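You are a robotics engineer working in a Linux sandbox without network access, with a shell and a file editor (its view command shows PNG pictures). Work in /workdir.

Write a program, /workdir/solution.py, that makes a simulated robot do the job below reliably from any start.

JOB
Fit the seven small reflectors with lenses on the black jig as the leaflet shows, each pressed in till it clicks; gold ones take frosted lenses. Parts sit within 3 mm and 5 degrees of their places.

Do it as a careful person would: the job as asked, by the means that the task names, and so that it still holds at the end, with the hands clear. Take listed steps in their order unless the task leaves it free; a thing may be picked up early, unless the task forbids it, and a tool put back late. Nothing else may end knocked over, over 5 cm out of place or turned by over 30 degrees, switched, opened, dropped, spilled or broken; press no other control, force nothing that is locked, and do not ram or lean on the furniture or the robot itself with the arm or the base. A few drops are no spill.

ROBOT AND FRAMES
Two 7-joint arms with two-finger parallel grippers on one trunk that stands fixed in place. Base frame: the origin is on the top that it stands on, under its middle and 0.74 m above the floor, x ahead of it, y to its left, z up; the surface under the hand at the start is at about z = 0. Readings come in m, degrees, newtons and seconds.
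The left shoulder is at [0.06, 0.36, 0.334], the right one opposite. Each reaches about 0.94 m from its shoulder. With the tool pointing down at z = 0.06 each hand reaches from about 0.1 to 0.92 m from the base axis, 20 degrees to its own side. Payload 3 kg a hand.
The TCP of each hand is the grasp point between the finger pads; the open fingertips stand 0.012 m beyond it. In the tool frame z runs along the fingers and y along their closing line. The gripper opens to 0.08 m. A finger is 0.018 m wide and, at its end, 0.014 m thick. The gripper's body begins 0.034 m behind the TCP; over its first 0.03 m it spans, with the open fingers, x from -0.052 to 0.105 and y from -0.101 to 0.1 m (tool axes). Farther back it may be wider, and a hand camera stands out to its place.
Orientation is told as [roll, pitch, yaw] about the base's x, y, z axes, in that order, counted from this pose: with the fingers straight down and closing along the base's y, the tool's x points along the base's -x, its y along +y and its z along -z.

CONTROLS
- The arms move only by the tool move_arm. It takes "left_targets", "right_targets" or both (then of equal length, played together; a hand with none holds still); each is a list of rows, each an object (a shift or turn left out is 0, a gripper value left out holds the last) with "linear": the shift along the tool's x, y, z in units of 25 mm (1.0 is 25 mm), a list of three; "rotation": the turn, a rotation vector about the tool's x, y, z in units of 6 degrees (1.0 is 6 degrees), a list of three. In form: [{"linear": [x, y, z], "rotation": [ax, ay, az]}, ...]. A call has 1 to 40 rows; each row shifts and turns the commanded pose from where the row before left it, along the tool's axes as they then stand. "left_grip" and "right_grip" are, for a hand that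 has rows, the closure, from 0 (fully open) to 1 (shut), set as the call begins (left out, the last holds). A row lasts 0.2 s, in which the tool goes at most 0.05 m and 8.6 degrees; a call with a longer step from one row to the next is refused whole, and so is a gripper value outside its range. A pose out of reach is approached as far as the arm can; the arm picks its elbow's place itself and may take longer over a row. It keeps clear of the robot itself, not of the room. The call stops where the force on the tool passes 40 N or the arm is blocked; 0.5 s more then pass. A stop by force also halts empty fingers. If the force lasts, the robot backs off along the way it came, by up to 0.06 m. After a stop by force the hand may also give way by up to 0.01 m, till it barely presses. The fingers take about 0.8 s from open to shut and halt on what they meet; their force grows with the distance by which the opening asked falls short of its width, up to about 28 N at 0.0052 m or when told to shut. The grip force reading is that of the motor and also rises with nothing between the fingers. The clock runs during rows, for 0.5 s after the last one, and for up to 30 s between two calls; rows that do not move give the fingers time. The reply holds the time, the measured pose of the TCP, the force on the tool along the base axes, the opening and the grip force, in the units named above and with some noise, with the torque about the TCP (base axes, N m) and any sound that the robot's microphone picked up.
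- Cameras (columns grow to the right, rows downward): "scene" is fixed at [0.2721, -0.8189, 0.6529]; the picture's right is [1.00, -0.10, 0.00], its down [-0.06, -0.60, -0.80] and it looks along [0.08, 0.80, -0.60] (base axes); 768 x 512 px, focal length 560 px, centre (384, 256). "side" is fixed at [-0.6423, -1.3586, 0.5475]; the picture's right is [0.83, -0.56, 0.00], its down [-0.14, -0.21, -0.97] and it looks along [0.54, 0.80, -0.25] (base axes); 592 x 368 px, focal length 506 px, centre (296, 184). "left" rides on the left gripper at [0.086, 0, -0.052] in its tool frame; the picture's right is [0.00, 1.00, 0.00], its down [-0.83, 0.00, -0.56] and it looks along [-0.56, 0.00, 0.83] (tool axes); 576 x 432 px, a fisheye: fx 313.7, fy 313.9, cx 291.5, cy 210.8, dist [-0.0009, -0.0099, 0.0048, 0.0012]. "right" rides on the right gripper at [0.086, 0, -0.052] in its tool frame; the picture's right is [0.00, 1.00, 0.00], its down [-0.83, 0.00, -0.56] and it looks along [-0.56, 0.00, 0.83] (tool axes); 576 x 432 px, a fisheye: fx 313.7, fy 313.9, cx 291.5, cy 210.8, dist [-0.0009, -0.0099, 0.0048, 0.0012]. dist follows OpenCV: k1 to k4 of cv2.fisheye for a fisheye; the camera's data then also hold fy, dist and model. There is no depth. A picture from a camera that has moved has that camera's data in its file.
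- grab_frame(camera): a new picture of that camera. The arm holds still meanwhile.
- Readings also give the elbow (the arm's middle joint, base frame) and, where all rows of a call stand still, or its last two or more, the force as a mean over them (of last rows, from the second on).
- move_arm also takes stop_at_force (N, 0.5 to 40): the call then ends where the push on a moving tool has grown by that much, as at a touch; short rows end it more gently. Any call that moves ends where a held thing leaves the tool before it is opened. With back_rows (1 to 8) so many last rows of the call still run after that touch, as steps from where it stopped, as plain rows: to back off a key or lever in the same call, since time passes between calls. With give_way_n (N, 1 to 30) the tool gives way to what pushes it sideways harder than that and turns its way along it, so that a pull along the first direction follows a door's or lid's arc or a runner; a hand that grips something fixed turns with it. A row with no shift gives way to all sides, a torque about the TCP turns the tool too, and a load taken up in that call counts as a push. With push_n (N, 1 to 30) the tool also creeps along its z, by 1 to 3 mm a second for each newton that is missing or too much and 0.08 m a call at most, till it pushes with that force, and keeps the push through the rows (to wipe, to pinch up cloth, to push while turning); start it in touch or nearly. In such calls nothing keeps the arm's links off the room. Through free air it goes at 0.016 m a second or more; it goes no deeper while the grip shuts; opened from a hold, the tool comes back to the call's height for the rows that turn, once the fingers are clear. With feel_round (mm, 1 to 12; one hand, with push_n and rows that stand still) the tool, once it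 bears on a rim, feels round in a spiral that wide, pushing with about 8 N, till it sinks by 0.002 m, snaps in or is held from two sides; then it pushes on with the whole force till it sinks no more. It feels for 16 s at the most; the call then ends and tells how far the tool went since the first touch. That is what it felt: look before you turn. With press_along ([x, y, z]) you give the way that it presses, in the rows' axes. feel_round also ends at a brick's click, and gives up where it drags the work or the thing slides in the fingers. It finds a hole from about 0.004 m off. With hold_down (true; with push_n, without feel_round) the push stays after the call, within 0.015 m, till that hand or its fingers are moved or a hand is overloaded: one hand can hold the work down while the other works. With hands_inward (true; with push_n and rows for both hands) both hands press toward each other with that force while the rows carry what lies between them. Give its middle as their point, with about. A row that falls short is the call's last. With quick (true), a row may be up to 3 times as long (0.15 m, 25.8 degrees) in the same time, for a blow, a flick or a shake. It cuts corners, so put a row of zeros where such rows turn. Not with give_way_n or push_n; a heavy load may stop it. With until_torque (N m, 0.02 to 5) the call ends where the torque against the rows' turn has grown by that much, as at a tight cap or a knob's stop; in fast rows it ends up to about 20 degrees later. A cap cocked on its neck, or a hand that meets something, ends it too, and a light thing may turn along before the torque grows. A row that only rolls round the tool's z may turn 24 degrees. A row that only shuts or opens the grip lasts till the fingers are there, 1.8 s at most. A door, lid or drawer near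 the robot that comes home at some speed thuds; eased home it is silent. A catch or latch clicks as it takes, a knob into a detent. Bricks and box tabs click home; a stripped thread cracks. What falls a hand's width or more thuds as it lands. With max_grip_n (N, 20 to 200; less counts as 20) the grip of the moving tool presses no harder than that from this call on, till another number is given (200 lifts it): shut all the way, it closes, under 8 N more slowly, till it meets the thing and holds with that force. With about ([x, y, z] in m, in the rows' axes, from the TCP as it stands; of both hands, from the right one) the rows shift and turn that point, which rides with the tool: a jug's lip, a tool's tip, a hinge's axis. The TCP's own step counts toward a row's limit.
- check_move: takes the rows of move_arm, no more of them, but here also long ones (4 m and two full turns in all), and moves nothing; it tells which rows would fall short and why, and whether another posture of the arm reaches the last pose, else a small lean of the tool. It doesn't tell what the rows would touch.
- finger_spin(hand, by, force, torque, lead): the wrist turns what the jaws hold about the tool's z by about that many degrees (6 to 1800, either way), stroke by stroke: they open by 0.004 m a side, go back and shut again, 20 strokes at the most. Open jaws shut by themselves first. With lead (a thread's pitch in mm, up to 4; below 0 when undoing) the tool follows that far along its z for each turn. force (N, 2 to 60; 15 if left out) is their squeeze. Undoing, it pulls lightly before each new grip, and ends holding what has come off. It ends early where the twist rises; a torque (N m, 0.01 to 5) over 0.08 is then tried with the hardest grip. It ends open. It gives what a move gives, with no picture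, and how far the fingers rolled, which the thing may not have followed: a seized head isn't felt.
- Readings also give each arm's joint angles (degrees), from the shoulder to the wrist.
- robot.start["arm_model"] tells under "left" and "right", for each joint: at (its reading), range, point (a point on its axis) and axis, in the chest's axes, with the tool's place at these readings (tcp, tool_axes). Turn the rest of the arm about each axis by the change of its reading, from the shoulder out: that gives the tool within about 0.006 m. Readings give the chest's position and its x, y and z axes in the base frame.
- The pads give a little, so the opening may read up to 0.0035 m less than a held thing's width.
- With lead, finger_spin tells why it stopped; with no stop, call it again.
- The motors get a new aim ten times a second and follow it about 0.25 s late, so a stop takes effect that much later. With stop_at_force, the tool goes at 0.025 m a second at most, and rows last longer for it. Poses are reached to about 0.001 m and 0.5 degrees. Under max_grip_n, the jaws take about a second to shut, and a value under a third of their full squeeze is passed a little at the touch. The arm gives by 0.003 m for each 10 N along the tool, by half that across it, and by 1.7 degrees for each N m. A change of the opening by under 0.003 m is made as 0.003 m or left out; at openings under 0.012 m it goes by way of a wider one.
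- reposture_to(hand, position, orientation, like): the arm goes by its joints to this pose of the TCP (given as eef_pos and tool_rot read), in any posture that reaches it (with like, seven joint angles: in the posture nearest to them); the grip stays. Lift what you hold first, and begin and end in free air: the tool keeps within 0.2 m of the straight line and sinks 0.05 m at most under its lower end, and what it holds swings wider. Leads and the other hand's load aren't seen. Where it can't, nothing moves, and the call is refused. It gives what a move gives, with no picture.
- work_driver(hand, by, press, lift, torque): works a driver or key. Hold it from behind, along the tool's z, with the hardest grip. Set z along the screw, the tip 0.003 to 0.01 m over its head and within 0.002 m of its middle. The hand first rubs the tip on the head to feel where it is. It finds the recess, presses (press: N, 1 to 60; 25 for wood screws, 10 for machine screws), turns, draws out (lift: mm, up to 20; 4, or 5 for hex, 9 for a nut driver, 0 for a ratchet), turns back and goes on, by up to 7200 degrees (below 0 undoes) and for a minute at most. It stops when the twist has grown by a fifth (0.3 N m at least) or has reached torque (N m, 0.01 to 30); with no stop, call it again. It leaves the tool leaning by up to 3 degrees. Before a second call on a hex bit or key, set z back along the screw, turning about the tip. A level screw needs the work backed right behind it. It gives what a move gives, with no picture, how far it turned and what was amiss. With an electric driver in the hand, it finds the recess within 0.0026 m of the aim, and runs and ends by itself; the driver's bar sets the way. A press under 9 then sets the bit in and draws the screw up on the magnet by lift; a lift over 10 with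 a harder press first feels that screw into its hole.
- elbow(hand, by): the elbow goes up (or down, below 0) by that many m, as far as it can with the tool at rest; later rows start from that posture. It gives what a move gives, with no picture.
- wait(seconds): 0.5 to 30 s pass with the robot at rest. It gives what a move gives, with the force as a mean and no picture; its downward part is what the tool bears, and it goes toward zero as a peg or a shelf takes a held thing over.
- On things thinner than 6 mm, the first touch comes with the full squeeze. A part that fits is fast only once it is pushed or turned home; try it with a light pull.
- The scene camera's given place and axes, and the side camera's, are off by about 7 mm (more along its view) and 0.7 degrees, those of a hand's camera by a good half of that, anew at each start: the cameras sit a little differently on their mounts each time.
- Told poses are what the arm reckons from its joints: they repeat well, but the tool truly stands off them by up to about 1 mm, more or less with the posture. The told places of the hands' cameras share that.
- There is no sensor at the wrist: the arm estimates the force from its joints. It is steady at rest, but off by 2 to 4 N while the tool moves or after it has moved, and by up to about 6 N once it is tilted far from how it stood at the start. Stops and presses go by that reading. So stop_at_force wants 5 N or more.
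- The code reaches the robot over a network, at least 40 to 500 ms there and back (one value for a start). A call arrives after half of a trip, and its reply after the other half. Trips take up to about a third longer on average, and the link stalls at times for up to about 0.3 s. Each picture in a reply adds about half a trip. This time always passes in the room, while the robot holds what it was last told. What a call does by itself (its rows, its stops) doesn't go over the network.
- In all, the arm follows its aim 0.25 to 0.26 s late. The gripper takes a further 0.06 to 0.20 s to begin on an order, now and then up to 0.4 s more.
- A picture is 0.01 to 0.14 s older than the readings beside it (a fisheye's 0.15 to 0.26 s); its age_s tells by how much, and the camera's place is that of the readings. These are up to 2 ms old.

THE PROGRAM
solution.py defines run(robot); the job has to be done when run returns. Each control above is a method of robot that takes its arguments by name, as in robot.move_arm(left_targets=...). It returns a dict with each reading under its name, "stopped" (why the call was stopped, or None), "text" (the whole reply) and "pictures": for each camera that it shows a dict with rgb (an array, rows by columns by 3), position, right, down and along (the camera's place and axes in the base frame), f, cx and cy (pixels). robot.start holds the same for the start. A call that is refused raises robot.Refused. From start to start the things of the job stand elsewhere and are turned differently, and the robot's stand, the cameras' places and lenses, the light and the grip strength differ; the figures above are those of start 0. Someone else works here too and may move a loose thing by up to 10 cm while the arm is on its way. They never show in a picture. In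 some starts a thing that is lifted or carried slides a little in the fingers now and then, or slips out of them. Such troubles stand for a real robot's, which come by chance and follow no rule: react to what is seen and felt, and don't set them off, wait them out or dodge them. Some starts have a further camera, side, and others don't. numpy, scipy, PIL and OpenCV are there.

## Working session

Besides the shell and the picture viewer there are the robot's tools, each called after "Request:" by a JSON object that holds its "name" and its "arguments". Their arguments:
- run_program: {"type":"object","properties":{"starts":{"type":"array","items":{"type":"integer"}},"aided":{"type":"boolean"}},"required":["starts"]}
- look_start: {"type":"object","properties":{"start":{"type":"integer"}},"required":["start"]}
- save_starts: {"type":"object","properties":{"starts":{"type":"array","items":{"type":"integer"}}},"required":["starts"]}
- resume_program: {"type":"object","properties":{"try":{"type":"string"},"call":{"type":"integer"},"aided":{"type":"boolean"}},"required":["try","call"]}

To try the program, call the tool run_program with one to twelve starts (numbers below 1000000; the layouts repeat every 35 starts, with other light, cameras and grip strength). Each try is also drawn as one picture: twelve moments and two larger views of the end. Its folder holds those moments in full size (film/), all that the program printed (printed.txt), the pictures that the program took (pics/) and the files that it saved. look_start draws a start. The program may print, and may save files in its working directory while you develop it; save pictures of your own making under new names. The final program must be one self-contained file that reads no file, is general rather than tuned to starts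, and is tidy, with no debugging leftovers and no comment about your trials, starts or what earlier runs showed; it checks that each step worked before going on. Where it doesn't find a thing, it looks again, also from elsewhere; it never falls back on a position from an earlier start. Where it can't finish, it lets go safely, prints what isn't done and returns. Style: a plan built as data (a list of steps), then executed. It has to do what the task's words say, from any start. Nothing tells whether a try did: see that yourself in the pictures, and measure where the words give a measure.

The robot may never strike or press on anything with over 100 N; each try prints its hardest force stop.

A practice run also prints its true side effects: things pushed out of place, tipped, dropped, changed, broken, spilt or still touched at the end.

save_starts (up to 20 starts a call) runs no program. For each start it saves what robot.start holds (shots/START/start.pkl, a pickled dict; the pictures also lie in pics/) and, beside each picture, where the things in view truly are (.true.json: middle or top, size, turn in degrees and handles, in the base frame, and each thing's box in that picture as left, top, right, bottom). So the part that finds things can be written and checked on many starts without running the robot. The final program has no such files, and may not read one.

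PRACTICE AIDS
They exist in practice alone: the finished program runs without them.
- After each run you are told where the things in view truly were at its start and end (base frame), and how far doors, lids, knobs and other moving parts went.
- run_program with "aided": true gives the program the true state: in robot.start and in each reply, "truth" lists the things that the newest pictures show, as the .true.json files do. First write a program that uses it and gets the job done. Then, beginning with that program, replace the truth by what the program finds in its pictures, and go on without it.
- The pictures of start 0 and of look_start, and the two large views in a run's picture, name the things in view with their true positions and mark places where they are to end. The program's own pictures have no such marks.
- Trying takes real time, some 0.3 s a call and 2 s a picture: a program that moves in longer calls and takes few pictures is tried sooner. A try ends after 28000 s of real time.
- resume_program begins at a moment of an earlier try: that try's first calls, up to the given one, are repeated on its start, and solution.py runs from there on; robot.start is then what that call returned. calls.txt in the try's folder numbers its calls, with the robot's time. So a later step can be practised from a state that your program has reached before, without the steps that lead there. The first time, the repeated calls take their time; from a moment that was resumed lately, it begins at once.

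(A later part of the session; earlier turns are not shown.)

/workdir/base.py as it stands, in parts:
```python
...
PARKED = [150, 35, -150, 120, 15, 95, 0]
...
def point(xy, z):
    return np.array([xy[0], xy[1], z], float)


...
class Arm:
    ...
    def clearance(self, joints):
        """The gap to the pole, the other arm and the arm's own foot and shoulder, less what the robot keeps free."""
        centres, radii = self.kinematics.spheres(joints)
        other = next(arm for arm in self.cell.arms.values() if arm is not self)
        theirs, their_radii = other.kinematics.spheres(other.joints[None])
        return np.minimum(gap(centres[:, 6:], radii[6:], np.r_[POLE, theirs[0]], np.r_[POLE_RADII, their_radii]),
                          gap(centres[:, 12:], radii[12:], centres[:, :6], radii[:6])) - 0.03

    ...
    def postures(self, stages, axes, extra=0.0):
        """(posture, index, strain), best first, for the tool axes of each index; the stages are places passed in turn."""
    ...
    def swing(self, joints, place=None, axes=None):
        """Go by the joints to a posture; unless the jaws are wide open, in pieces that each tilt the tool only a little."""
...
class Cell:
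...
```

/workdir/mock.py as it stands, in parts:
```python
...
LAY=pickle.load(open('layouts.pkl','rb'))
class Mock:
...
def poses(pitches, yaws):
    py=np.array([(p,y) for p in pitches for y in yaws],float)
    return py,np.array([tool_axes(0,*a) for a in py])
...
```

```bash
cd /workdir && cat > t6.py <<'EOF'
from mock import *
import base
base.SEEDS=np.random.default_rng(0).uniform([-60,5,-120,90,-160,-30,-90],[160,70,100,170,160,100,30],(3000,7))
for n,p in ((23,(0.195,-0.341)),(26,(0.2,-0.3)),(25,(0.21,-0.32)),(20,(0.23,-0.33)),(23,(0.233,-0.409)),(2,(0.23,-0.35)),(0,(0.258,-0.318))):
    r=Mock(n);c=Cell(r);jig=LAY[n]['jig'];T=LAY[n]['things']
    p=min((t['centre'] for t in T),key=lambda q:np.hypot(q[0]-p[0],q[1]-p[1]))
    for a in c.arms.values(): a.jig=jig;a.swing(PARKED)
    c.arms['right'].elbow_limit=0.6;c.arms['left'].elbow_limit=max(0.38,jig[1]+0.4)
    for a in c.arms.values():
      for pitch in (10,20,25,30,35,40):
        py,ax=poses([pitch],np.arange(-180,180,10))
        op=a.postures([point(p,0.10),point(p,0.044)],ax)
        if op: print(n,p[:2],a.hand,pitch,py[op[0][1],1],op[0][0].round(),round(op[0][2],1),a.clearance(op[0][0][None]))
EOF
python3 t6.py
```

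```text
26 [0.205, -0.299] left 20 70.0 [  13.   79.   74.  104.  -85.   52. -174.] 4.0 [0.009]
26 [0.205, -0.299] left 25 70.0 [  22.   58.   55.  108.  -63.   26. -180.] 3.0 [0.012]
26 [0.205, -0.299] left 30 70.0 [  23.   57.   52.  110.  -62.   18. -180.] 2.3 [0.016]
26 [0.205, -0.299] left 35 -20.0 [ 39.  66.  50.  72. -17.  79.  61.] 2.1 [0.018]
26 [0.205, -0.299] left 40 -10.0 [ 28.  79.  68.  74. -31.  78.  76.] 1.5 [0.02]
26 [0.205, -0.299] right 35 50.0 [-84.  45.  97. 172. -56.  77.  26.] 8.4 [0.011]
26 [0.205, -0.299] right 40 10.0 [ 136.   22. -108.  171.   30.   63.  -16.] 4.1 [0.015]
25 [0.214, -0.322] left 20 60.0 [  18.   77.   71.   98.  -75.   50. -191.] 4.6 [0.009]
25 [0.214, -0.322] left 25 60.0 [  16.   77.   70.  100.  -74.   44. -191.] 3.5 [0.013]
25 [0.214, -0.322] left 30 60.0 [  15.   77.   68.  101.  -73.   37. -193.] 2.8 [0.017]
25 [0.214, -0.322] left 35 -30.0 [ 53.  72.  40.  49. -13.  93.  49.] 2.3 [0.02]
25 [0.214, -0.322] left 40 50.0 [ 34.  50.  44. 107.  16.  17.  96.] 1.1 [0.022]
25 [0.214, -0.322] right 25 -40.0 [ -18.   15.    6.  157. -161.  -32. -170.] 10.5 [0.01]
25 [0.214, -0.322] right 35 50.0 [-90.  49.  96. 172. -60.  82.  23.] 7.7 [0.016]
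25 [0.214, -0.322] right 40 10.0 [ 127.   25. -103.  170.   30.   63.  -21.] 3.8 [0.015]
20 [0.229, -0.327] left 10 60.0 [  23.   77.   72.   90.  -74.   63. -192.] 4.0 [0.013]
20 [0.229, -0.327] left 20 60.0 [  18.   78.   71.   95.  -74.   51. -193.] 1.9 [0.023]
20 [0.229, -0.327] left 25 60.0 [  16.   78.   70.   97.  -74.   45. -194.] 1.5 [0.028]
20 [0.229, -0.327] left 30 -30.0 [ 44.  80.  65.  50. -41.  94.  57.] 1.3 [0.026]
20 [0.229, -0.327] left 35 40.0 [37. 51. 40. 99.  9. 29. 95.] 0.8 [0.026]
20 [0.229, -0.327] left 40 40.0 [34. 52. 42. 99. 14. 29. 89.] 0.3 [0.033]
20 [0.229, -0.327] right 10 -30.0 [ -66.   15.   77.  161.  159.  -24. -119.] 7.2 [0.011]
20 [0.229, -0.327] right 20 -40.0 [   7.   12.  -19.  158. -154.  -31. -177.] 5.8 [0.021]
20 [0.229, -0.327] right 30 30.0 [-102.   43.   99.  173.  -54.   70.   27.] 8.0 [0.015]
20 [0.229, -0.327] right 35 20.0 [ 135.   24. -109.  172.   26.   57.  -25.] 3.6 [0.02]
20 [0.229, -0.327] right 40 10.0 [ 122.   22. -102.  168.   26.   62.  -20.] 1.3 [0.028]
23 [0.233, -0.409] left 20 20.0 [ 44.  81.  65.  54. -48.  69. 107.] 5.4 [0.005]
23 [0.233, -0.409] left 25 20.0 [ 45.  76.  55.  55. -31.  64. 101.] 2.7 [0.013]
23 [0.233, -0.409] left 30 20.0 [ 42.  82.  65.  55. -38.  66. 101.] 1.7 [0.03]
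23 [0.233, -0.409] left 35 20.0 [52. 70. 36. 56.  2. 61. 85.] 0.8 [0.033]
23 [0.233, -0.409] left 40 30.0 [44. 69. 44. 67. -0. 49. 92.] 0.7 [0.037]
23 [0.233, -0.409] right 10 -60.0 [ -93.   17.   78.  161.  156.  -25. -112.] 5.2 [0.02]
23 [0.233, -0.409] right 20 -70.0 [ -15.   13.  -25.  157. -150.  -32. -178.] 6.1 [0.024]
23 [0.233, -0.409] right 30 10.0 [-127.   38.  102.  172.  -53.   68.   21.] 6.0 [0.021]
23 [0.233, -0.409] right 35 -10.0 [ 103.   25. -105.  170.   28.   58.  -25.] 2.4 [0.022]
23 [0.233, -0.409] right 40 -20.0 [ 89.  28. -94. 166.  33.  66. -24.] 0.6 [0.027]
2 [0.229, -0.354] left 10 50.0 [  28.   80.   74.   81.  -73.   67. -205.] 7.0 [0.012]
2 [0.229, -0.354] left 20 50.0 [  22.   85.   77.   86.  -75.   59. -206.] 5.5 [0.021]
2 [0.229, -0.354] left 25 60.0 [  21.   80.   71.   91.  -73.   47. -195.] 4.4 [0.014]
2 [0.229, -0.354] left 30 30.0 [42. 56. 38. 86. -1. 42. 96.] 2.7 [0.016]
2 [0.229, -0.354] left 35 30.0 [40. 57. 40. 86.  3. 41. 91.] 1.2 [0.022]
2 [0.229, -0.354] left 40 30.0 [37. 59. 44. 87.  5. 41. 88.] 0.5 [0.03]
2 [0.229, -0.354] right 10 -40.0 [  12.    5.  -24.  162. -163.  -24. -168.] 8.4 [0.009]
2 [0.229, -0.354] right 20 -40.0 [   5.   13.  -22.  157. -156.  -32. -180.] 7.6 [0.015]
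2 [0.229, -0.354] right 25 -60.0 [ -36.   15.   11.  157. -158.  -31. -166.] 10.9 [0.009]
2 [0.229, -0.354] right 35 0.0 [ 124.   23. -111.  172.   29.   58.  -20.] 4.6 [0.017]
2 [0.229, -0.354] right 40 -10.0 [ 112.   20. -106.  169.   28.   62.  -15.] 1.6 [0.026]
0 [0.258, -0.318] left 10 70.0 [  23.   70.   66.   92.  -68.   57. -185.] 0.5 [0.032]
0 [0.258, -0.318] left 20 70.0 [  21.   65.   60.   98.  -63.   40. -187.] 0.4 [0.04]
0 [0.258, -0.318] left 25 80.0 [  15.   74.   67.  100.  -82.   41. -168.] 0.2 [0.032]
0 [0.258, -0.318] left 30 80.0 [  14.   73.   65.  101.  -85.   34. -166.] 0.1 [0.035]
0 [0.258, -0.318] left 35 80.0 [  14.   72.   63.  102.  -87.   26. -164.] 0.0 [0.037]
0 [0.258, -0.318] left 40 80.0 [  12.   76.   63.  102.  -95.   23. -160.] 0.0 [0.04]
0 [0.258, -0.318] right 10 70.0 [  88.   19.  -75.  158. -156.  -25.  100.] 2.7 [0.032]
0 [0.258, -0.318] right 20 80.0 [  17.   13.   21.  157.  144.  -32. -188.] 3.4 [0.029]
0 [0.258, -0.318] right 25 30.0 [-106.   31.  108.  172.  -46.   57.   19.] 4.4 [0.025]
0 [0.258, -0.318] right 30 20.0 [ 133.   24. -107.  170.   28.   54.  -26.] 1.9 [0.026]
0 [0.258, -0.318] right 35 0.0 [117.  25. -99. 166.  34.  62. -19.] 0.6 [0.029]
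0 [0.258, -0.318] right 40 0.0 [108.  21. -93. 163.  29.  64. -15.] 0.1 [0.046]
```

```bash
cd /workdir && ls && cat base.py
```

```text
base.py
cam.py
common.py
dbg.py
fk.py
kin.py
layouts.pkl
lib0.py
m0.txt
m1.txt
mock.py
mont.py
pics
res0.py
runs
shots
solution.py
start0
t1.py
t2.py
t3.py
t4.py
t5.py
t6.py
test1.py
test2.py
test3.py
v
import cv2
import numpy as np
from scipy.ndimage import gaussian_filter1d, map_coordinates
from scipy.optimize import least_squares
from scipy.sparse import csr_matrix
from scipy.sparse.csgraph import dijkstra
from scipy.spatial import distance_matrix
from scipy.spatial.transform import Rotation

# The jig: seat centres in its own frame, printed ring radius, height of its top (m).
SEATS = np.array([[0, .08], [0, 0], [0, -.08], [.07, .04], [.07, -.04], [-.07, .04], [-.07, -.04]])
RING_RADIUS = 0.027
JIG_TOP = 0.012
FINGERTIP = 0.012
DOWN = np.diag([-1.0, 1.0, -1.0])
SIDE = {"left": 1, "right": -1}
UPRIGHT = [80, 14, -80, 115, 13, 68, 0]
PARKED = [150, 35, -150, 120, 15, 95, 0]


class Trouble(Exception):
    """A step did not work out."""


def tool_axes(roll, pitch, yaw):
    return Rotation.from_euler("xyz", [roll, pitch, yaw], degrees=True).as_matrix() @ DOWN


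def turned(points, angle):
    c, s = np.cos(angle), np.sin(angle)
    return np.asarray(points) @ np.array([[c, s], [-s, c]])


def point(xy, z):
    return np.array([xy[0], xy[1], z], float)


# ---------------------------------------------------------------- cameras

class View:
    """A picture with its camera; mount corrects the told place (shift, turn) in the camera's axes."""

    def __init__(self, picture, mount=np.zeros(6)):
        self.picture = picture
        self.rgb = np.asarray(picture["rgb"], np.float32)
        told = Rotation.from_matrix(np.array([picture[k] for k in ("right", "down", "along")]).T)
        self.told = np.array(picture["position"], float), told.as_matrix()
        self.focal = np.array([picture["f"], picture.get("fy", picture["f"])])
        self.centre = np.array([picture["cx"], picture["cy"]])
        self.dist = picture["dist"] if picture.get("model") == "fisheye" else None
        self.correct(mount)

    def correct(self, mount):
        self.origin = self.told[0] + self.told[1] @ mount[:3]
        self.axes = self.told[1] @ Rotation.from_rotvec(mount[3:]).as_matrix()
        return self

    def stretch(self, angle):
        return 1 + sum(k * angle ** (2 * i + 2) for i, k in enumerate(self.dist))

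    def project(self, points):
        q = (points - self.origin) @ self.axes
        if self.dist is None:
            scale = 1 / np.maximum(q[..., 2], 1e-3)
        else:
            off_axis = np.hypot(q[..., 0], q[..., 1]) + 1e-12
            angle = np.minimum(np.arctan2(off_axis, q[..., 2]), 1.4)
            scale = angle * self.stretch(angle) / off_axis
        return q[..., :2] * scale[..., None] * self.focal + self.centre

    def rays(self, pixels):
        q = (pixels - self.centre) / self.focal
        seen = np.hypot(q[..., 0], q[..., 1]) + 1e-12
        angle = np.arctan(seen) if self.dist is None else seen
        for _ in range(0 if self.dist is None else 5):
            angle = seen / self.stretch(angle)
        rays = np.concatenate([q * (np.sin(angle) / seen)[..., None], np.cos(angle)[..., None]], -1)
        return rays @ self.axes.T

    def on_plane(self, pixels, z):
        rays = self.rays(pixels)
        return self.origin[:2] + rays[..., :2] * ((z - self.origin[2]) / rays[..., 2:])

    def shows(self, pixels):
        return ((pixels > 2) & (pixels < np.array(self.rgb.shape[1::-1]) - 3)).all(-1)

    def sample(self, image, pixels):
        return map_coordinates(image, [pixels[..., 1], pixels[..., 0]], order=1, mode="nearest")

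    def from_above(self, centre, half, z, step):
        """The picture redrawn on the plane at height z: grid of places, colours, and where it is seen."""
        half = np.broadcast_to(half, 2)
        axes = [c + step * np.arange(-round(h / step), round(h / step) + 1) for c, h in zip(centre, half)]
        grid = np.stack(np.meshgrid(*axes, indexing="ij"), -1)
        pixels = self.project(np.dstack([grid, np.full(grid.shape[:2], z)])).astype(np.float32)
        colours = cv2.remap(self.rgb, pixels, None, cv2.INTER_LINEAR, borderMode=cv2.BORDER_REPLICATE)
        return grid, colours, self.shows(pixels)


def ring_kernel(radius, width=1.0):
    n = int(radius + 3 * width) + 1
    kernel = np.exp(-0.5 * ((np.hypot(*np.mgrid[-n:n + 1, -n:n + 1]) - radius) / width) ** 2)
    return (kernel / kernel.sum()).astype(np.float32)


def blur(image, sigma):
    return cv2.GaussianBlur(image, (0, 0), sigma)


# ---------------------------------------------------------------- the jig

def seat_places(jig):
    return jig[:2] + turned(SEATS, jig[3])


def match_jig(view, centre, half, heights, turns):
    """The best match of the seven rings, the middle row gold, as (score, [x, y, z, turn])."""
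    best = (0.0, None)
    for z in heights:
        grid, colours, seen = view.from_above(centre, np.add(half, 0.11), z, 0.001)
        red, blue = np.log(colours[..., 0] + 15), np.log(colours[..., 2] + 15)
        maps = []
        for shade in (red - blue, blue):
            ridge = np.clip(blur(shade, 0.8) - blur(shade, 3), -0.15, 0.15) * seen
            rings = cv2.filter2D(ridge, -1, ring_kernel(RING_RADIUS * 1000))
            maps.append(blur(cv2.dilate(rings, np.ones((3, 3))), 1))
        rows, cols = np.array(seen.shape) - 220
        for turn in turns:
            offsets = 110 + np.round(turned(SEATS, turn) * 1000).astype(int)
            score = sum(maps[k >= 3][i:i + rows, j:j + cols] for k, (i, j) in enumerate(offsets))
            i, j = np.unravel_index(score.argmax(), score.shape)
            if score[i, j] > best[0]:
                best = (score[i, j], np.array([*grid[i + 110, j + 110], z, turn]))
    return best


def ring_points(view, jig, reach):
    """Rows of (seat, column, row): pixels on the printed rings, searched within reach of where they are expected."""
    angles = jig[3] + np.radians([a for a in range(0, 360, 4) if abs(a % 90 - 45) > 19])
    radii = RING_RADIUS + np.arange(-reach - 0.002, reach + 0.002, 0.0001)
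    spokes = np.stack([np.outer(np.cos(angles), radii), np.outer(np.sin(angles), radii)], -1)
    found = []
    for seat, place in enumerate(seat_places(jig)):
        pixels = view.project(np.dstack([place + spokes, np.full(spokes.shape[:2], jig[2])]))
        profile = gaussian_filter1d(view.sample(view.rgb[..., 0], pixels), 5, axis=1)
        for spoke, line in zip(pixels, profile):
            i = 20 + line[20:-20].argmax()
            if view.shows(spoke).all() and 20 < i < len(line) - 21 and line[i] > 1.2 * max(line[i - 20], line[i + 20]):
                found.append((seat, *spoke[i]))
    return np.array(found).reshape(-1, 3)


def ring_errors(view, jig, points):
    """How far each of these pixels lies off its ring, in mm."""
    offsets = view.on_plane(points[:, 1:], jig[2]) - seat_places(jig)[points[:, 0].astype(int)]
    return 1000 * (np.linalg.norm(offsets, axis=1) - RING_RADIUS)


def trace_rings(view, jig):
    """The ring pixels of a picture whose camera is only roughly known."""
    _, guess = match_jig(view, jig[:2], 0.025, JIG_TOP + np.arange(-0.021, 0.022, 0.003), [jig[3]])
    if guess is None:
        return np.empty((0, 3))
    own, mount = View(view.picture), np.r_[(view.origin - view.told[0]) @ view.told[1], np.zeros(3)]
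    mount[3:] = Rotation.from_matrix(view.told[1].T @ view.axes).as_rotvec()
    for reach in (0.004, 0.002, 0.0015):
        points = ring_points(own.correct(mount), guess, reach)
        mount = least_squares(lambda m: np.r_[ring_errors(own.correct(m), guess, points), 10 * m], mount,
                              loss="soft_l1", f_scale=0.2, x_scale=0.001).x
    return points[abs(ring_errors(own.correct(mount), guess, points)) < 0.4]


def fit_mount(sightings, jig):
    """The camera's true mount and the jig's pose from (view, ring pixels) pairs, with the mean error in mm."""
    def errors(x):
        rings = [ring_errors(view.correct(x[:6]), x[6:], points) for view, points in sightings]
        return np.concatenate(rings + [x[:3] / 0.01, x[3:6] / 0.01, [(x[8] - JIG_TOP) / 0.001]])
    fit = least_squares(errors, np.r_[np.zeros(6), jig], x_scale=0.001)
    return fit.x[:6], fit.x[6:], np.sqrt(np.mean(fit.fun[:-7] ** 2))


# ---------------------------------------------------------------- the arms

class Kinematics:
    """Joint angles (degrees, one posture a row) to and from poses, and a rough body of spheres."""

    def __init__(self, model, chest):
        self.at, self.range = np.array(model["at"]), np.array(model["range"])
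        self.axis = np.array(model["axis"]) / np.linalg.norm(model["axis"], axis=1)[:, None]
        self.point, self.tcp = np.array(model["point"]) + chest, np.array(model["tcp"]) + chest
        self.tool = Rotation.from_matrix(np.array(model["tool_axes"]).T).as_matrix()

    def forward(self, joints):
        turn, shift, points, axes = np.tile(np.eye(3), (len(joints), 1, 1)), 0.0, [], []
        for k in range(7):
            points.append(turn @ self.point[k] + shift)
            axes.append(turn @ self.axis[k])
            step = Rotation.from_rotvec(np.outer(joints[:, k] - self.at[k], self.axis[k]), degrees=True)
            turn = turn @ step.as_matrix()
            shift = points[-1] - turn @ self.point[k]
        return turn @ self.tcp + shift, turn @ self.tool, np.stack(points, 1), np.stack(axes, 1)

    def solve(self, place, axes, seeds):
        """The postures next to the seeds that reach the pose, and which of them do. The last joint runs free."""
        joints = np.array(seeds, float)
        for _ in range(30):
            tcp, tool, points, hinges = self.forward(joints)
            error = np.c_[place - tcp, 0.3 * Rotation.from_matrix(axes @ tool.transpose(0, 2, 1)).as_rotvec()]
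            rates = np.concatenate([np.cross(hinges, tcp[:, None] - points), 0.3 * hinges], 2)
            push = np.linalg.solve(rates.transpose(0, 2, 1) @ rates + 1e-4 * np.eye(6), error[..., None])
            step = np.degrees(rates @ push)[..., 0]
            joints += step / np.maximum(1, abs(step).max(1) / 25)[:, None]
            joints[:, :6] = np.clip(joints[:, :6], *self.range[:6].T)
        return joints, np.linalg.norm(error, axis=1) < 3e-4

    def spheres(self, joints):
        """Centres and radii of the arm's body: six that stay at the shoulder, four up to the elbow, then the rest."""
        tcp, tool, points, hinges = self.forward(joints)
        shoulder, elbow, wrist = points[:, 0], points[:, 3], points[:, 4]
        forearm = hinges[:, 4] * np.sign(np.sum(hinges[:, 4] * (wrist - elbow), 1))[:, None]
        body = [(shoulder - [0, 0, drop], radius) for drop, radius in ((.3, .078), (.23, .068), (.16, .06), (.08, .06))]
        body += [(shoulder + d * hinges[:, 1], .06) for d in (-.06, .06)]
        body += [(shoulder + share * (points[:, 2] - shoulder), .06) for share in (.4, .75)]
        body += [(elbow + d * hinges[:, 3], .06) for d in (-.06, .06)]
        body += [(wrist - back * forearm + aside * hinges[:, 5], radius) for back, aside, radius in (
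            (.3, 0, .06), (.22, 0, .06), (.17, -.055, .045), (.11, -.075, .04), (.05, -.075, .04), (0, -.065, .05),
            (0, .01, .05))]
        body += [(tcp + tool @ np.array(local), radius) for *local, radius in (
            (0, 0, -.25, .047), (0, 0, -.19, .047), (0, 0, -.13, .047), (0, 0, -.07, .045), (0, .07, -.065, .035),
            (0, -.07, -.065, .035), (.086, 0, -.055, .025), (0, .04, -.01, .02), (0, -.04, -.01, .02))]
        return np.stack([centre for centre, _ in body], 1), np.array([radius for _, radius in body])


def gap(centres, radii, other_centres, other_radii):
    """The least gap between two sets of spheres, for each posture."""
    distance = np.linalg.norm(centres[:, :, None] - other_centres[..., None, :, :], axis=-1)
    return (distance - radii[:, None] - other_radii).min((1, 2))


POLE = np.array([[0.04, 0, 0.07], [0, 0, 0.04]] + [[0.015 - 0.19 * z, 0, z] for z in np.arange(0.1, 0.85, 0.05)])
POLE_RADII = np.array([0.04, 0.05] + [0.025] * (len(POLE) - 2))
RANDOM = np.random.default_rng(0)
SEEDS = RANDOM.uniform([-20, 5, -100, 90, -60, 0, -90], [140, 70, 60, 170, 160, 80, 30], (1500, 7))


class Arm:
    def __init__(self, cell, hand):
        self.cell, self.robot, self.hand, self.side = cell, cell.robot, hand, SIDE[hand]
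        start = cell.robot.start
        self.kinematics = Kinematics(start["arm_model"][hand], np.array(start["chest position"]))
        self.mount = np.zeros(6)
        self.elbow_limit = 0.38
        self.jig = None
        self.aim = self.place, self.axes

    def read(self, name):
        return np.array(self.cell.reading[f"{self.hand}_{name}"], float)

    @property
    def place(self):
        return self.read("eef_pos")

    @property
    def axes(self):
        return tool_axes(*self.read("tool_rot"))

    @property
    def joints(self):
        return self.read("joint angles")

    @property
    def holding(self):
        return self.read("grip_force") > 5 and self.read("opening") > 0.008

    def look(self):
        return View(self.robot.grab_frame(camera=self.hand)["pictures"][self.hand], self.mount)

    def note(self, reply, aim):
        self.cell.reading = reply
        self.aim = (self.place, self.axes) if reply["stopped"] else aim
        return reply

    def move(self, place, axes=None, step=0.03, rest=0, **options):
        """A straight move of the tool."""
        (start, now), axes = self.aim, self.aim[1] if axes is None else axes
        turn = Rotation.from_matrix(now.T @ axes).as_rotvec(degrees=True)
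        count = int(min(max(np.linalg.norm(place - start) / step, np.linalg.norm(turn) / 8), 35)) + 1
        rows = []
        for _ in range(count):
            rows.append({"linear": (now.T @ (place - start) / count / 0.025).tolist(),
                         "rotation": (turn / count / 6).tolist()})
            now = now @ Rotation.from_rotvec(turn / count, degrees=True).as_matrix()
        reply = self.robot.move_arm(**{f"{self.hand}_targets": rows + [{}] * rest}, **options)
        return self.note(reply, (np.array(place), axes))

    def set_opening(self, opening, **options):
        order = {f"{self.hand}_targets": [{}], f"{self.hand}_grip": 1 - opening / 0.08}
        return self.note(self.robot.move_arm(**order, **options), self.aim)

    def clearance(self, joints):
        """The gap to the pole, the other arm and the arm's own foot and shoulder, less what the robot keeps free."""
        centres, radii = self.kinematics.spheres(joints)
        other = next(arm for arm in self.cell.arms.values() if arm is not self)
        theirs, their_radii = other.kinematics.spheres(other.joints[None])
        return np.minimum(gap(centres[:, 6:], radii[6:], np.r_[POLE, theirs[0]], np.r_[POLE_RADII, their_radii]),
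                          gap(centres[:, 12:], radii[12:], centres[:, :6], radii[:6])) - 0.03

    def leaflet_gap(self, joints):
        """The least gap to the strip behind the jig in which the leaflet leans."""
        centres, radii = self.kinematics.spheres(joints)
        x, y, z = np.moveaxis(centres - point(self.jig, 0), -1, 0)
        return (np.max([0.81 * (0.155 - x) + 0.59 * z, abs(y) - 0.33, z - 0.27], 0) - radii).min(1)

    def margin(self, joints):
        low, high = self.kinematics.range.T
        return np.minimum(joints - low, high - joints)

    def elbow(self, joints):
        return self.side * self.kinematics.forward(joints)[2][:, 3, 1]

    def strain(self, joints):
        """How poor each posture is; infinite where it cannot be used. Elbows stay inboard, off the walls."""
        margin, clearance, elbow = self.margin(joints), self.clearance(joints), self.elbow(joints)
        cost = 4 * (np.maximum(0, 1 - margin / [30, 20, 30, 14, 30, 25, 30]) ** 2).sum(1)
        cost += 6 * np.maximum(0, 1 - clearance / 0.03) ** 2 + ((elbow - 0.24) / 0.18) ** 2
        cost += 6 * np.maximum(0, 1 - self.leaflet_gap(joints) / 0.04) ** 2
        return np.where((margin.min(1) > 1) & (clearance > 0) & (elbow < self.elbow_limit), cost, np.inf)

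    def postures(self, stages, axes, extra=0.0):
        """(posture, index, strain), best first, for the tool axes of each index; the stages are places passed in turn."""
        index = np.arange(len(SEEDS)) % len(axes)
        joints, first, strain = SEEDS, None, np.broadcast_to(extra, len(axes))[index]
        for stage in stages:
            joints, reached = self.kinematics.solve(np.broadcast_to(stage, (len(axes), 3))[index], axes[index], joints)
            if first is None:
                low = self.kinematics.range[6].mean() - 180
                joints[:, 6] = (joints[:, 6] - low) % 360 + low
                reached &= joints[:, 1] > 5
                first = joints
            strain = strain + np.where(reached, self.strain(joints), np.inf) / len(stages)
            joints, first, index, strain = (part[np.isfinite(strain)] for part in (joints, first, index, strain))
            if not len(joints):
                return []
        return [(first[i], index[i], strain[i]) for i in np.argsort(strain)]

    def waypoints(self, ends, count, slack):
        """Postures scattered between the first of the ends and the others, the tool leaning about as it does there."""
        def angles(joints):
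            return Rotation.from_matrix(self.kinematics.forward(joints)[1] @ DOWN).as_euler("xyz", degrees=True)

        def between(values, spread):
            return values[0] + share * (values[towards] - values[0]) + RANDOM.normal(0, spread, (count, len(spread)))
        towards, share = RANDOM.integers(1, len(ends), count), RANDOM.random((count, 1))
        seeds = between(ends, [20] * 7)
        places = between(self.kinematics.forward(ends)[0], [0.04, 0.04, slack]) + [0, 0, 2 * slack]
        axes = Rotation.from_euler("xyz", np.c_[between(angles(ends)[:, :2], [6, 8]), angles(seeds)[:, 2]], degrees=True)
        joints, reached = self.kinematics.solve(places, axes.as_matrix() @ DOWN, seeds)
        return joints[reached & (joints[:, 1] > 5)]

    def route(self, goals, costs, slack, count):
        """(index of a goal posture, the postures on the way to it): the tool keeps its height, clear of everything."""
        ends = np.r_[[self.joints], goals]
        tcp, tools, _, _ = self.kinematics.forward(ends)
        floor, ceiling = tcp[:, 2].min() - slack, tcp[:, 2].max() + 6 * slack
        leans = tools[:, 2, :2].min(0), tools[:, 2, :2].max(0)
        least = min(0, self.clearance(ends)[0]), min(0.01, *self.leaflet_gap(ends)) - 0.003
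        limit = max(self.elbow_limit, self.elbow(ends)[0] + 0.005)

        def level(joints):
            tcp, tools, points, _ = self.kinematics.forward(joints)
            tilt = np.linalg.norm(tools[:, 2, :2] - np.clip(tools[:, 2, :2], *leans), axis=1)
            return ((tcp[:, 2] - 0.04 * tilt > floor) & (tcp[:, 2] < ceiling) & (tilt < 0.3)
                    & (self.side * points[:, 3, 1] < limit))

        def free(joints):
            return level(joints) & (self.clearance(joints) >= least[0]) & (self.leaflet_gap(joints) >= least[1])
        nodes = self.waypoints(ends, count, slack)
        nodes = np.r_[ends, nodes[free(nodes) & (self.margin(nodes).min(1) > 1)]]
        lengths = np.triu(distance_matrix(nodes, nodes))
        for share in (0.5, 0.25, 0.75):
            i, j = np.nonzero((lengths > 0) & (lengths < 200))
            kept = level(nodes[i] + share * (nodes[j] - nodes[i]))
            lengths = csr_matrix((lengths[i, j] * kept, (i, j)), lengths.shape).toarray()
        weights = (lengths > 0) * (0.3 + lengths / 150)
        for _ in range(200):
            totals, previous = dijkstra(weights, directed=False, indices=0, return_predecessors=True)
            path = [1 + np.argmin(totals[1:len(ends)] + costs)]
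            if np.isinf(totals[path[0]]):
                break
            while path[0]:
                path.insert(0, previous[path[0]])
            blocked = [(i, j) for i, j in zip(path, path[1:]) if not free(np.linspace(nodes[i], nodes[j], 25)[1:]).all()]
            if not blocked:
                return path[-1] - 1, nodes[path[1:-1]]
            for i, j in blocked:
                weights[i, j] = weights[j, i] = 0
        return None, None

    def swing(self, joints, place=None, axes=None):
        """Go by the joints to a posture; unless the jaws are wide open, in pieces that each tilt the tool only a little."""
        leg = np.linspace(self.joints, joints, 41)
        places, tools, _, _ = self.kinematics.forward(leg)
        if place is not None:
            places[-1], tools[-1] = place, axes
        stops = [0]
        for i in range(1, 40):
            if self.read("opening") < 0.079 and np.linalg.norm(tools[i + 1, 2] - tools[stops[-1], 2]) > 0.1:
                stops.append(i)
        for i in stops[1:] + [40]:
            angles = Rotation.from_matrix(tools[i] @ DOWN).as_euler("xyz", degrees=True)
            reply = self.robot.reposture_to(hand=self.hand, position=places[i].tolist(), orientation=angles.tolist(),
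                                            like=leg[i].tolist())
            if self.note(reply, (places[i], tools[i]))["stopped"]:
                raise Trouble(reply["stopped"])

    def travel(self, stages, axes, extra=0.0, slack=0.005):
        """Go in a good posture to the first stage with one of the axes given; returns their index."""
        options = []
        for option in self.postures(stages, axes, extra):
            if len(options) < 30 and all(abs(option[0] - other[0]).max() > 20 for other in options):
                options.append(option)
        if not options:
            raise Trouble(f"the {self.hand} arm cannot reach {np.round(stages[0], 3)}")
        goals, indices, strains = map(np.array, zip(*options))
        for count in (200, 500, 500, 900, 900):
            best, way = self.route(goals, strains, slack, count)
            if best is None or (count == 200 and strains[best] > strains[0] + 3):
                continue
            try:
                for posture in way:
                    self.swing(posture)
                self.swing(goals[best], np.broadcast_to(stages[0], (len(axes), 3))[indices[best]], axes[indices[best]])
                return indices[best]
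            except self.robot.Refused as refusal:
                print('refused', refusal, np.round(self.joints), np.round(way), np.round(goals[best]))
                strains[best] += 2
        raise Trouble(f"the {self.hand} arm finds no way to {np.round(stages[0], 3)}")


class Cell:
    def __init__(self, robot):
        self.robot, self.reading = robot, robot.start
        self.arms = {}
        for hand in SIDE:
            self.arms[hand] = Arm(self, hand)
```

```bash
cd /workdir && cat common.py dbg.py res0.py test1.py mock.py; ls runs
```

```text
def poses(pitches, yaws):
    py=np.array([(p,y) for p in pitches for y in yaws],float)
    return py,np.array([tool_axes(0,*a) for a in py])

def park(a):
    a.travel([point(a.jig,0.15)+[0.05,0,0]],poses([10,20],[-30,0,30])[1],slack=0.01)
    a.travel([np.array([0.42,0.32*a.side,0.52])],poses([0,15],[-60,-30,0,30,60])[1],slack=0.02);show(a,'park')

def begin(robot):
    cell=Cell(robot);L,R=cell.arms['left'],cell.arms['right'];R.elbow_limit=0.6
    for a in (L,R):
        a.move(point(a.place,0.36));a.move(np.array([0.58,0.34*a.side,0.38]),tool_axes(0,0,0));a.swing(UPRIGHT);a.swing(PARKED);show(a,'parked')
    sc,j0=match_jig(View(robot.grab_frame(camera='scene')['pictures']['scene']),(0.34,0.06),(0.1,0.2),[0.002,0.012,0.022],np.radians([-3,0,3]))
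    L.jig=R.jig=j0;L.elbow_limit=max(0.38,j0[1]+0.4)
    for a in (R,L):
        t=time.time()
        a.travel([np.array([0.42,j0[1]+0.25*a.side,0.30])],poses([25],[-15,0,15])[1],slack=0.02);show(a,'survey')
        robot.wait(seconds=0.5)
        v=a.look()
        sc,j=match_jig(v,j0[:2],0.04,[0.002,0.012,0.022],np.radians([-3,0,3]));print('jig',sc,j,time.time()-t)
        j[2]=JIG_TOP
        S=[]
        for d,p,y in (((0.03,0,0.13),20,0),((0,0,0.12),0,-75),((0,0,0.12),0,75),((0.02,0,0.06),0,0)):
            a.travel([point(j,0)+d],poses([p],[y-10,y,y+10])[1],slack=0.01)
            robot.wait(seconds=0.5)
            u=a.look();pts=trace_rings(u,j);S.append((u,pts));print(len(pts))
        a.mount,a.jig,e=fit_mount(S,j);print('mount',a.mount,a.jig,e)
        S.append((v,trace_rings(v.correct(a.mount),a.jig)))
        a.mount,a.jig,e=fit_mount(S,a.jig);print('mount',len(S[-1][1]),a.mount,a.jig,e,time.time()-t)
        if a is R: park(a)
    pickle.dump({h:(a.mount,a.jig) for h,a in cell.arms.items()},open('cal.pkl','wb'))
    return cell,L,R

import time,pickle
np.set_printoptions(linewidth=200,suppress=True,precision=4)
def show(arm,tag):
    x=arm.cell.reading;h=arm.hand
    print(tag,'t',x['clock'],x[h+'_eef_pos'],x[h+'_tool_rot'],'F',x[h+'_contact_force'],'T',x[h+'_wrist_torque'],'op',x[h+'_opening'],x[h+'_grip_force'],'stop',x['stopped'],'J',x[h+'_joint angles'],{k:v for k,v in x.items() if not k.startswith(('left_','right_','chest')) and k not in('clock','text','pictures','stopped','truth','arm_model') and 'allow' not in k})

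MODEL={'left': {'at': [7.86, -4.99, 4.96, 130.17, 0.5, 54.83, 12.39], 'range': [[-164.0, 164.0], [-99.0, 99.0], [-164.0, 164.0], [6.0, 174.0], [-164.0, 164.0], [-33.0, 179.0], [-209.0, 119.0]], 'point': [[0.06, 0.36, 0.0], [0.06, 0.36, 0.0], [0.0328, 0.3638, 0.3148], [0.1129, 0.3455, 0.322], [0.4655, 0.2666, 0.1681], [0.4655, 0.2666, 0.1681], [0.5514, 0.2476, 0.061]], 'axis': [[0.0, 0.0, -1.0], [0.1368, 0.9906, 0.0], [0.0861, -0.0119, -0.9962], [0.2215, 0.9751, 0.0075], [-0.7979, 0.1768, 0.5763], [0.2167, 0.9762, 0.0004], [0.0004, -0.0005, 1.0]], 'slides': [False, False, False, False, False, False, False], 'tcp': [0.5514, 0.2476, -0.039], 'tool_axes': [[-1.0, 0.0022, 0.0004], [0.0022, 1.0, 0.0005], [-0.0004, 0.0005, -1.0]]}, 'right': {'at': [13.44, 8.28, 5.93, 115.47, -1.07, 56.35, 19.91], 'range': [[-164.0, 164.0], [-99.0, 99.0], [-164.0, 164.0], [6.0, 174.0], [-164.0, 164.0], [-33.0, 179.0], [-209.0, 119.0]], 'point': [[0.06, -0.36, 0.0], [0.06, -0.36, 0.0], [0.1042, -0.3494, 0.3127], [0.1812, -0.3223, 0.3009], [0.5252, -0.1995, 0.1565], [0.5252, -0.1995, 0.1565], [0.6079, -0.1696, 0.0494]], 'axis': [[0.0, 0.0, 1.0], [-0.2325, 0.9726, 0.0], [0.14, 0.0335, 0.9896], [-0.3306, 0.9436, 0.0149], [0.7824, 0.2829, -0.5548], [-0.3405, 0.9403, -0.0007], [-0.0005, -0.0009, -1.0]], 'slides': [False, False, False, False, False, False, False], 'tcp': [0.6079, -0.1697, -0.0506], 'tool_axes': [[-1.0, 0.0001, 0.0005], [0.0001, 1.0, -0.0009], [-0.0005, -0.0009, -1.0]]}}
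CAL={'left': [[-0.005458254242128301, -0.000599854068903427, 0.010925700608931286, -0.0047743552094470666, -0.005945883611809319, 0.0018324778846150567], [0.3539789224131853, -0.02013460005252177, 0.011547289770921586, -0.0013351114921466031]], 'right': [[-0.0005406542282179029, -0.001738357670469003, 0.0027335019693301653, -0.004650338339441939, 0.0027887426913550347, 0.00837852388497168], [0.3549625593681385, -0.020301155230937413, 0.012317539166089676, -0.0008606642437937222]]}
T=[{'name': 'small clear lens', 'centre': [0.241, 0.35, 0.008]}, {'name': 'small clear lens', 'centre': [0.285, 0.284, 0.008]}, {'name': 'small frosted lens', 'centre': [0.323, 0.355, 0.008]}, {'name': 'small frosted lens', 'centre': [0.368, 0.289, 0.008]}, {'name': 'small frosted lens', 'centre': [0.331, 0.219, 0.008]}, {'name': 'small clear lens', 'centre': [0.204, 0.28, 0.008]}, {'name': 'small clear lens', 'centre': [0.249, 0.212, 0.008]}, {'name': 'small silver reflector', 'centre': [0.389, -0.269, 0.021]}, {'name': 'small silver reflector', 'centre': [0.258, -0.318, 0.021]}, {'name': 'small gold reflector', 'centre': [0.309, -0.257, 0.021]}, {'name': 'small gold reflector', 'centre': [0.339, -0.331, 0.021]}, {'name': 'small gold reflector', 'centre': [0.286, -0.389, 0.021]}, {'name': 'small silver reflector', 'centre': [0.42, -0.342, 0.021]}, {'name': 'small silver reflector', 'centre': [0.368, -0.402, 0.021]}, {'name': 'lens fitting leaflet', 'centre': [0.612, -0.092, 0.133]}, {'name': 'dark green tray', 'centre': [0.286, 0.284, 0.006]}]
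def resume(robot):
    robot.start.setdefault('arm_model',MODEL)
    if 'left_eef_pos' not in robot.start: robot.start.update(robot.wait(seconds=0.5))
    cell=Cell(robot);L,R=cell.arms['left'],cell.arms['right'];R.elbow_limit=0.6
    for h,a in cell.arms.items(): a.mount,a.jig=map(np.array,CAL[h])
    return cell,L,R

def run(robot):
    cell,L,R=resume(robot)
    a=L
    lens=[t for t in T if 'frosted' in t['name']]+[t for t in T if 'clear' in t['name']]
    seats=seat_places(a.jig)
    for k,pitch in ((0,0),(1,0),(3,10),(4,20)):
        c=lens[k]['centre']
        py,ax=poses([pitch],np.arange(-180,180,15));zg=0.0175+0.009*np.sin(np.radians(pitch))
        i=a.travel([point(c,0.055),point(c,zg)],ax);show(a,'hover')
        a.set_opening(0.068);show(a,'open');a.look()
        a.move(point(c,zg),step=0.01,rest=2);show(a,'down')
        a.set_opening(0.0,max_grip_n=20);show(a,'shut');a.look()
        a.move(point(c,0.055),rest=2);show(a,'up');a.look()
        py,ax=poses([pitch],np.arange(-180,180,90)+np.degrees(a.jig[3]))
        s=seats[k]
        a.travel([point(s,0.055),point(s,0.03)],ax);show(a,'over')
        a.move(point(s,0.04),rest=2);show(a,'low');a.look()
        a.move(point(s,zg+0.004),step=0.002,stop_at_force=8);show(a,'set')
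        a.set_opening(0.066);show(a,'rel')
        a.move(point(s,0.055),rest=2);show(a,'up');a.look();a.set_opening(0.08)
    park(L)
    a=R
    refl=[t for t in T if 'gold' in t['name']]+[t for t in T if 'silver' in t['name']]
    seats=seat_places(a.jig)
    for k,pitch in ((0,0),(1,20),(3,10),(4,0)):
        c=refl[k]['centre']
        py,ax=poses([pitch],np.arange(-180,180,15));zg=0.044
        try: i=a.travel([point(c,0.1),point(c,zg)],ax);show(a,'hover')
        except Trouble as e: print(e);continue
        a.set_opening(0.045);show(a,'open');a.look()
        a.move(point(c,zg),step=0.01,rest=2);show(a,'down')
        a.set_opening(0.0,max_grip_n=200);show(a,'shut');a.look()
        a.move(point(c,0.1),rest=2);show(a,'up');a.look()
        py,ax=poses([pitch],np.arange(-180,180,30))
        s=seats[k]
        a.travel([point(s,0.1),point(s,0.05)],ax);show(a,'over')
        a.move(point(s,0.066),rest=2);show(a,'low');a.look()
        a.move(point(s,0.045),step=0.002,stop_at_force=6);show(a,'set')
        for q in range(10):
            a.move(a.aim[0]-[0,0,0.001],rest=2);show(a,'push')
            if abs(a.read('contact_force')[2])>28: break
        a.look()
        a.set_opening(0.045);show(a,'rel')
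        a.move(point(s,0.1),rest=2);show(a,'up');a.look();a.set_opening(0.08)
    robot.grab_frame(camera='scene')
from base import *
import pickle,json,time,sys
np.set_printoptions(linewidth=200,suppress=True,precision=3)
LAY=pickle.load(open('layouts.pkl','rb'))
class Mock:
    class Refused(Exception): pass
    def __init__(s,n):
        s.start=pickle.load(open(f'shots/{n}/start.pkl','rb'));s.n=0
        s.k={h:Kinematics(s.start['arm_model'][h],np.array(s.start['chest position'])) for h in SIDE}
        s.j={h:np.array(s.start[h+'_joint angles'],float) for h in SIDE}
    def reply(s):
        r={'stopped':None,'left_opening':0.08,'right_opening':0.08}
        for h in SIDE:
            p,R,_,_=s.k[h].forward(s.j[h][None]);r[h+'_eef_pos']=p[0];r[h+'_tool_rot']=Rotation.from_matrix(R[0]@DOWN).as_euler('xyz',degrees=True);r[h+'_joint angles']=s.j[h]
        return r
    def reposture_to(s,hand,position,orientation,like):
        s.n+=1;s.j[hand]=s.k[hand].solve(np.array(position),tool_axes(*orientation)[None],[like])[0][0];return s.reply()
    def move_arm(s,**kw):
        for h in SIDE:
            for row in kw.get(h+'_targets',[]):
                p,R,_,_=s.k[h].forward(s.j[h][None]);p=p[0]+R[0]@np.array(row.get('linear',[0,0,0]))*.025;R=R[0]@Rotation.from_rotvec(np.array(row.get('rotation',[0,0,0]))*6,degrees=True).as_matrix()
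                s.j[h]=s.k[h].solve(p,R[None],[s.j[h]])[0][0]
        return s.reply()
def poses(pitches, yaws):
    py=np.array([(p,y) for p in pitches for y in yaws],float)
    return py,np.array([tool_axes(0,*a) for a in py])
if __name__=='__main__':
  for n in map(int,sys.argv[1:]):
    r=Mock(n);c=Cell(r);jig=LAY[n]['jig'];T=LAY[n]['things'];t0=time.time();log=[]
    for a in c.arms.values(): a.jig=jig;a.swing(PARKED)
    for h,key,zh,zg in (('left','lens',0.055,0.0175),('right','refl',0.10,0.044)):
        a=c.arms[h];P=[t for t in T if key in t['name'] and 'small' in t['name']]
        a.elbow_limit=0.6 if h=='right' else max(0.38,np.mean([t['centre'][1] for t in P])+0.1)
        def tr(tag,*x,**k):
            n0=r.n
            try: i=a.travel(*x,**k);log.append(f'{r.n-n0}');return i
            except Trouble as e: log.append(f'[FAIL {tag} {e}]')
        tr('survey',[np.array([0.42,0.30*a.side,0.30])],poses([25],[-15,0,15])[1],slack=0.02)
        for d,p,y in (((0.03,0,0.13),20,0),((0,0,0.12),0,-75),((0,0,0.12),0,75),((0.02,0,0.06),0,0)):
            tr('cal',[point(jig,0)+d],poses([p],[y-10,y,y+10])[1],slack=0.01)
        a.move(point(a.place,zh));log.append('|')
        P.sort(key=lambda t:'frosted' not in t['name'] and 'gold' not in t['name'])
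        for t,s in zip(P,seat_places(jig)):
            py,ax=poses([0,10,20],np.arange(-180,180,15))
            i=tr('pick',[point(t['centre'],zh),point(t['centre'],zg)],ax,py[:,0]/20)
            if i is None: continue
            log[-1]+=f'({py[i,0]:.0f})'
            tr('place',[point(s,zh),point(s,zg+0.008)],poses([py[i,0]],np.arange(-180,180,90 if h=='left' else 30))[1])
        a.move(point(a.place,0.15));log.append('park');tr('park',[np.array([0.42,0.32*a.side,0.52])],poses([0,15],[-60,-30,0,30,60])[1],slack=0.02);log.append('\n')
    print(n,round(time.time()-t0),' '.join(log),flush=True)
003_start0
004_start0
005_start0
005_start23
005_start4
006_start0
007_start0
008_start0
009_start0
010_start0
011_start0
012_start0
013_start0
014_start23
015_start0
016_start23
```

```bash
cd /workdir && cat base.py dbg.py common.py res0.py test1.py > solution.py && tail -5 runs/008_start0/calls.txt | cut -c1-200; sed -n 38,44p runs/008_start0/calls.txt | cut -c1-200
```

```text
48 88.0 s move_arm
49 88.1 s grab_frame
50 89.6 s move_arm
51 89.7 s grab_frame
52 91.2 s reposture_to
38 72.9 s wait
39 73.0 s grab_frame
40 75.9 s reposture_to
41 77.1 s wait
42 77.2 s grab_frame
43 81.0 s reposture_to
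44 83.5 s reposture_to
```

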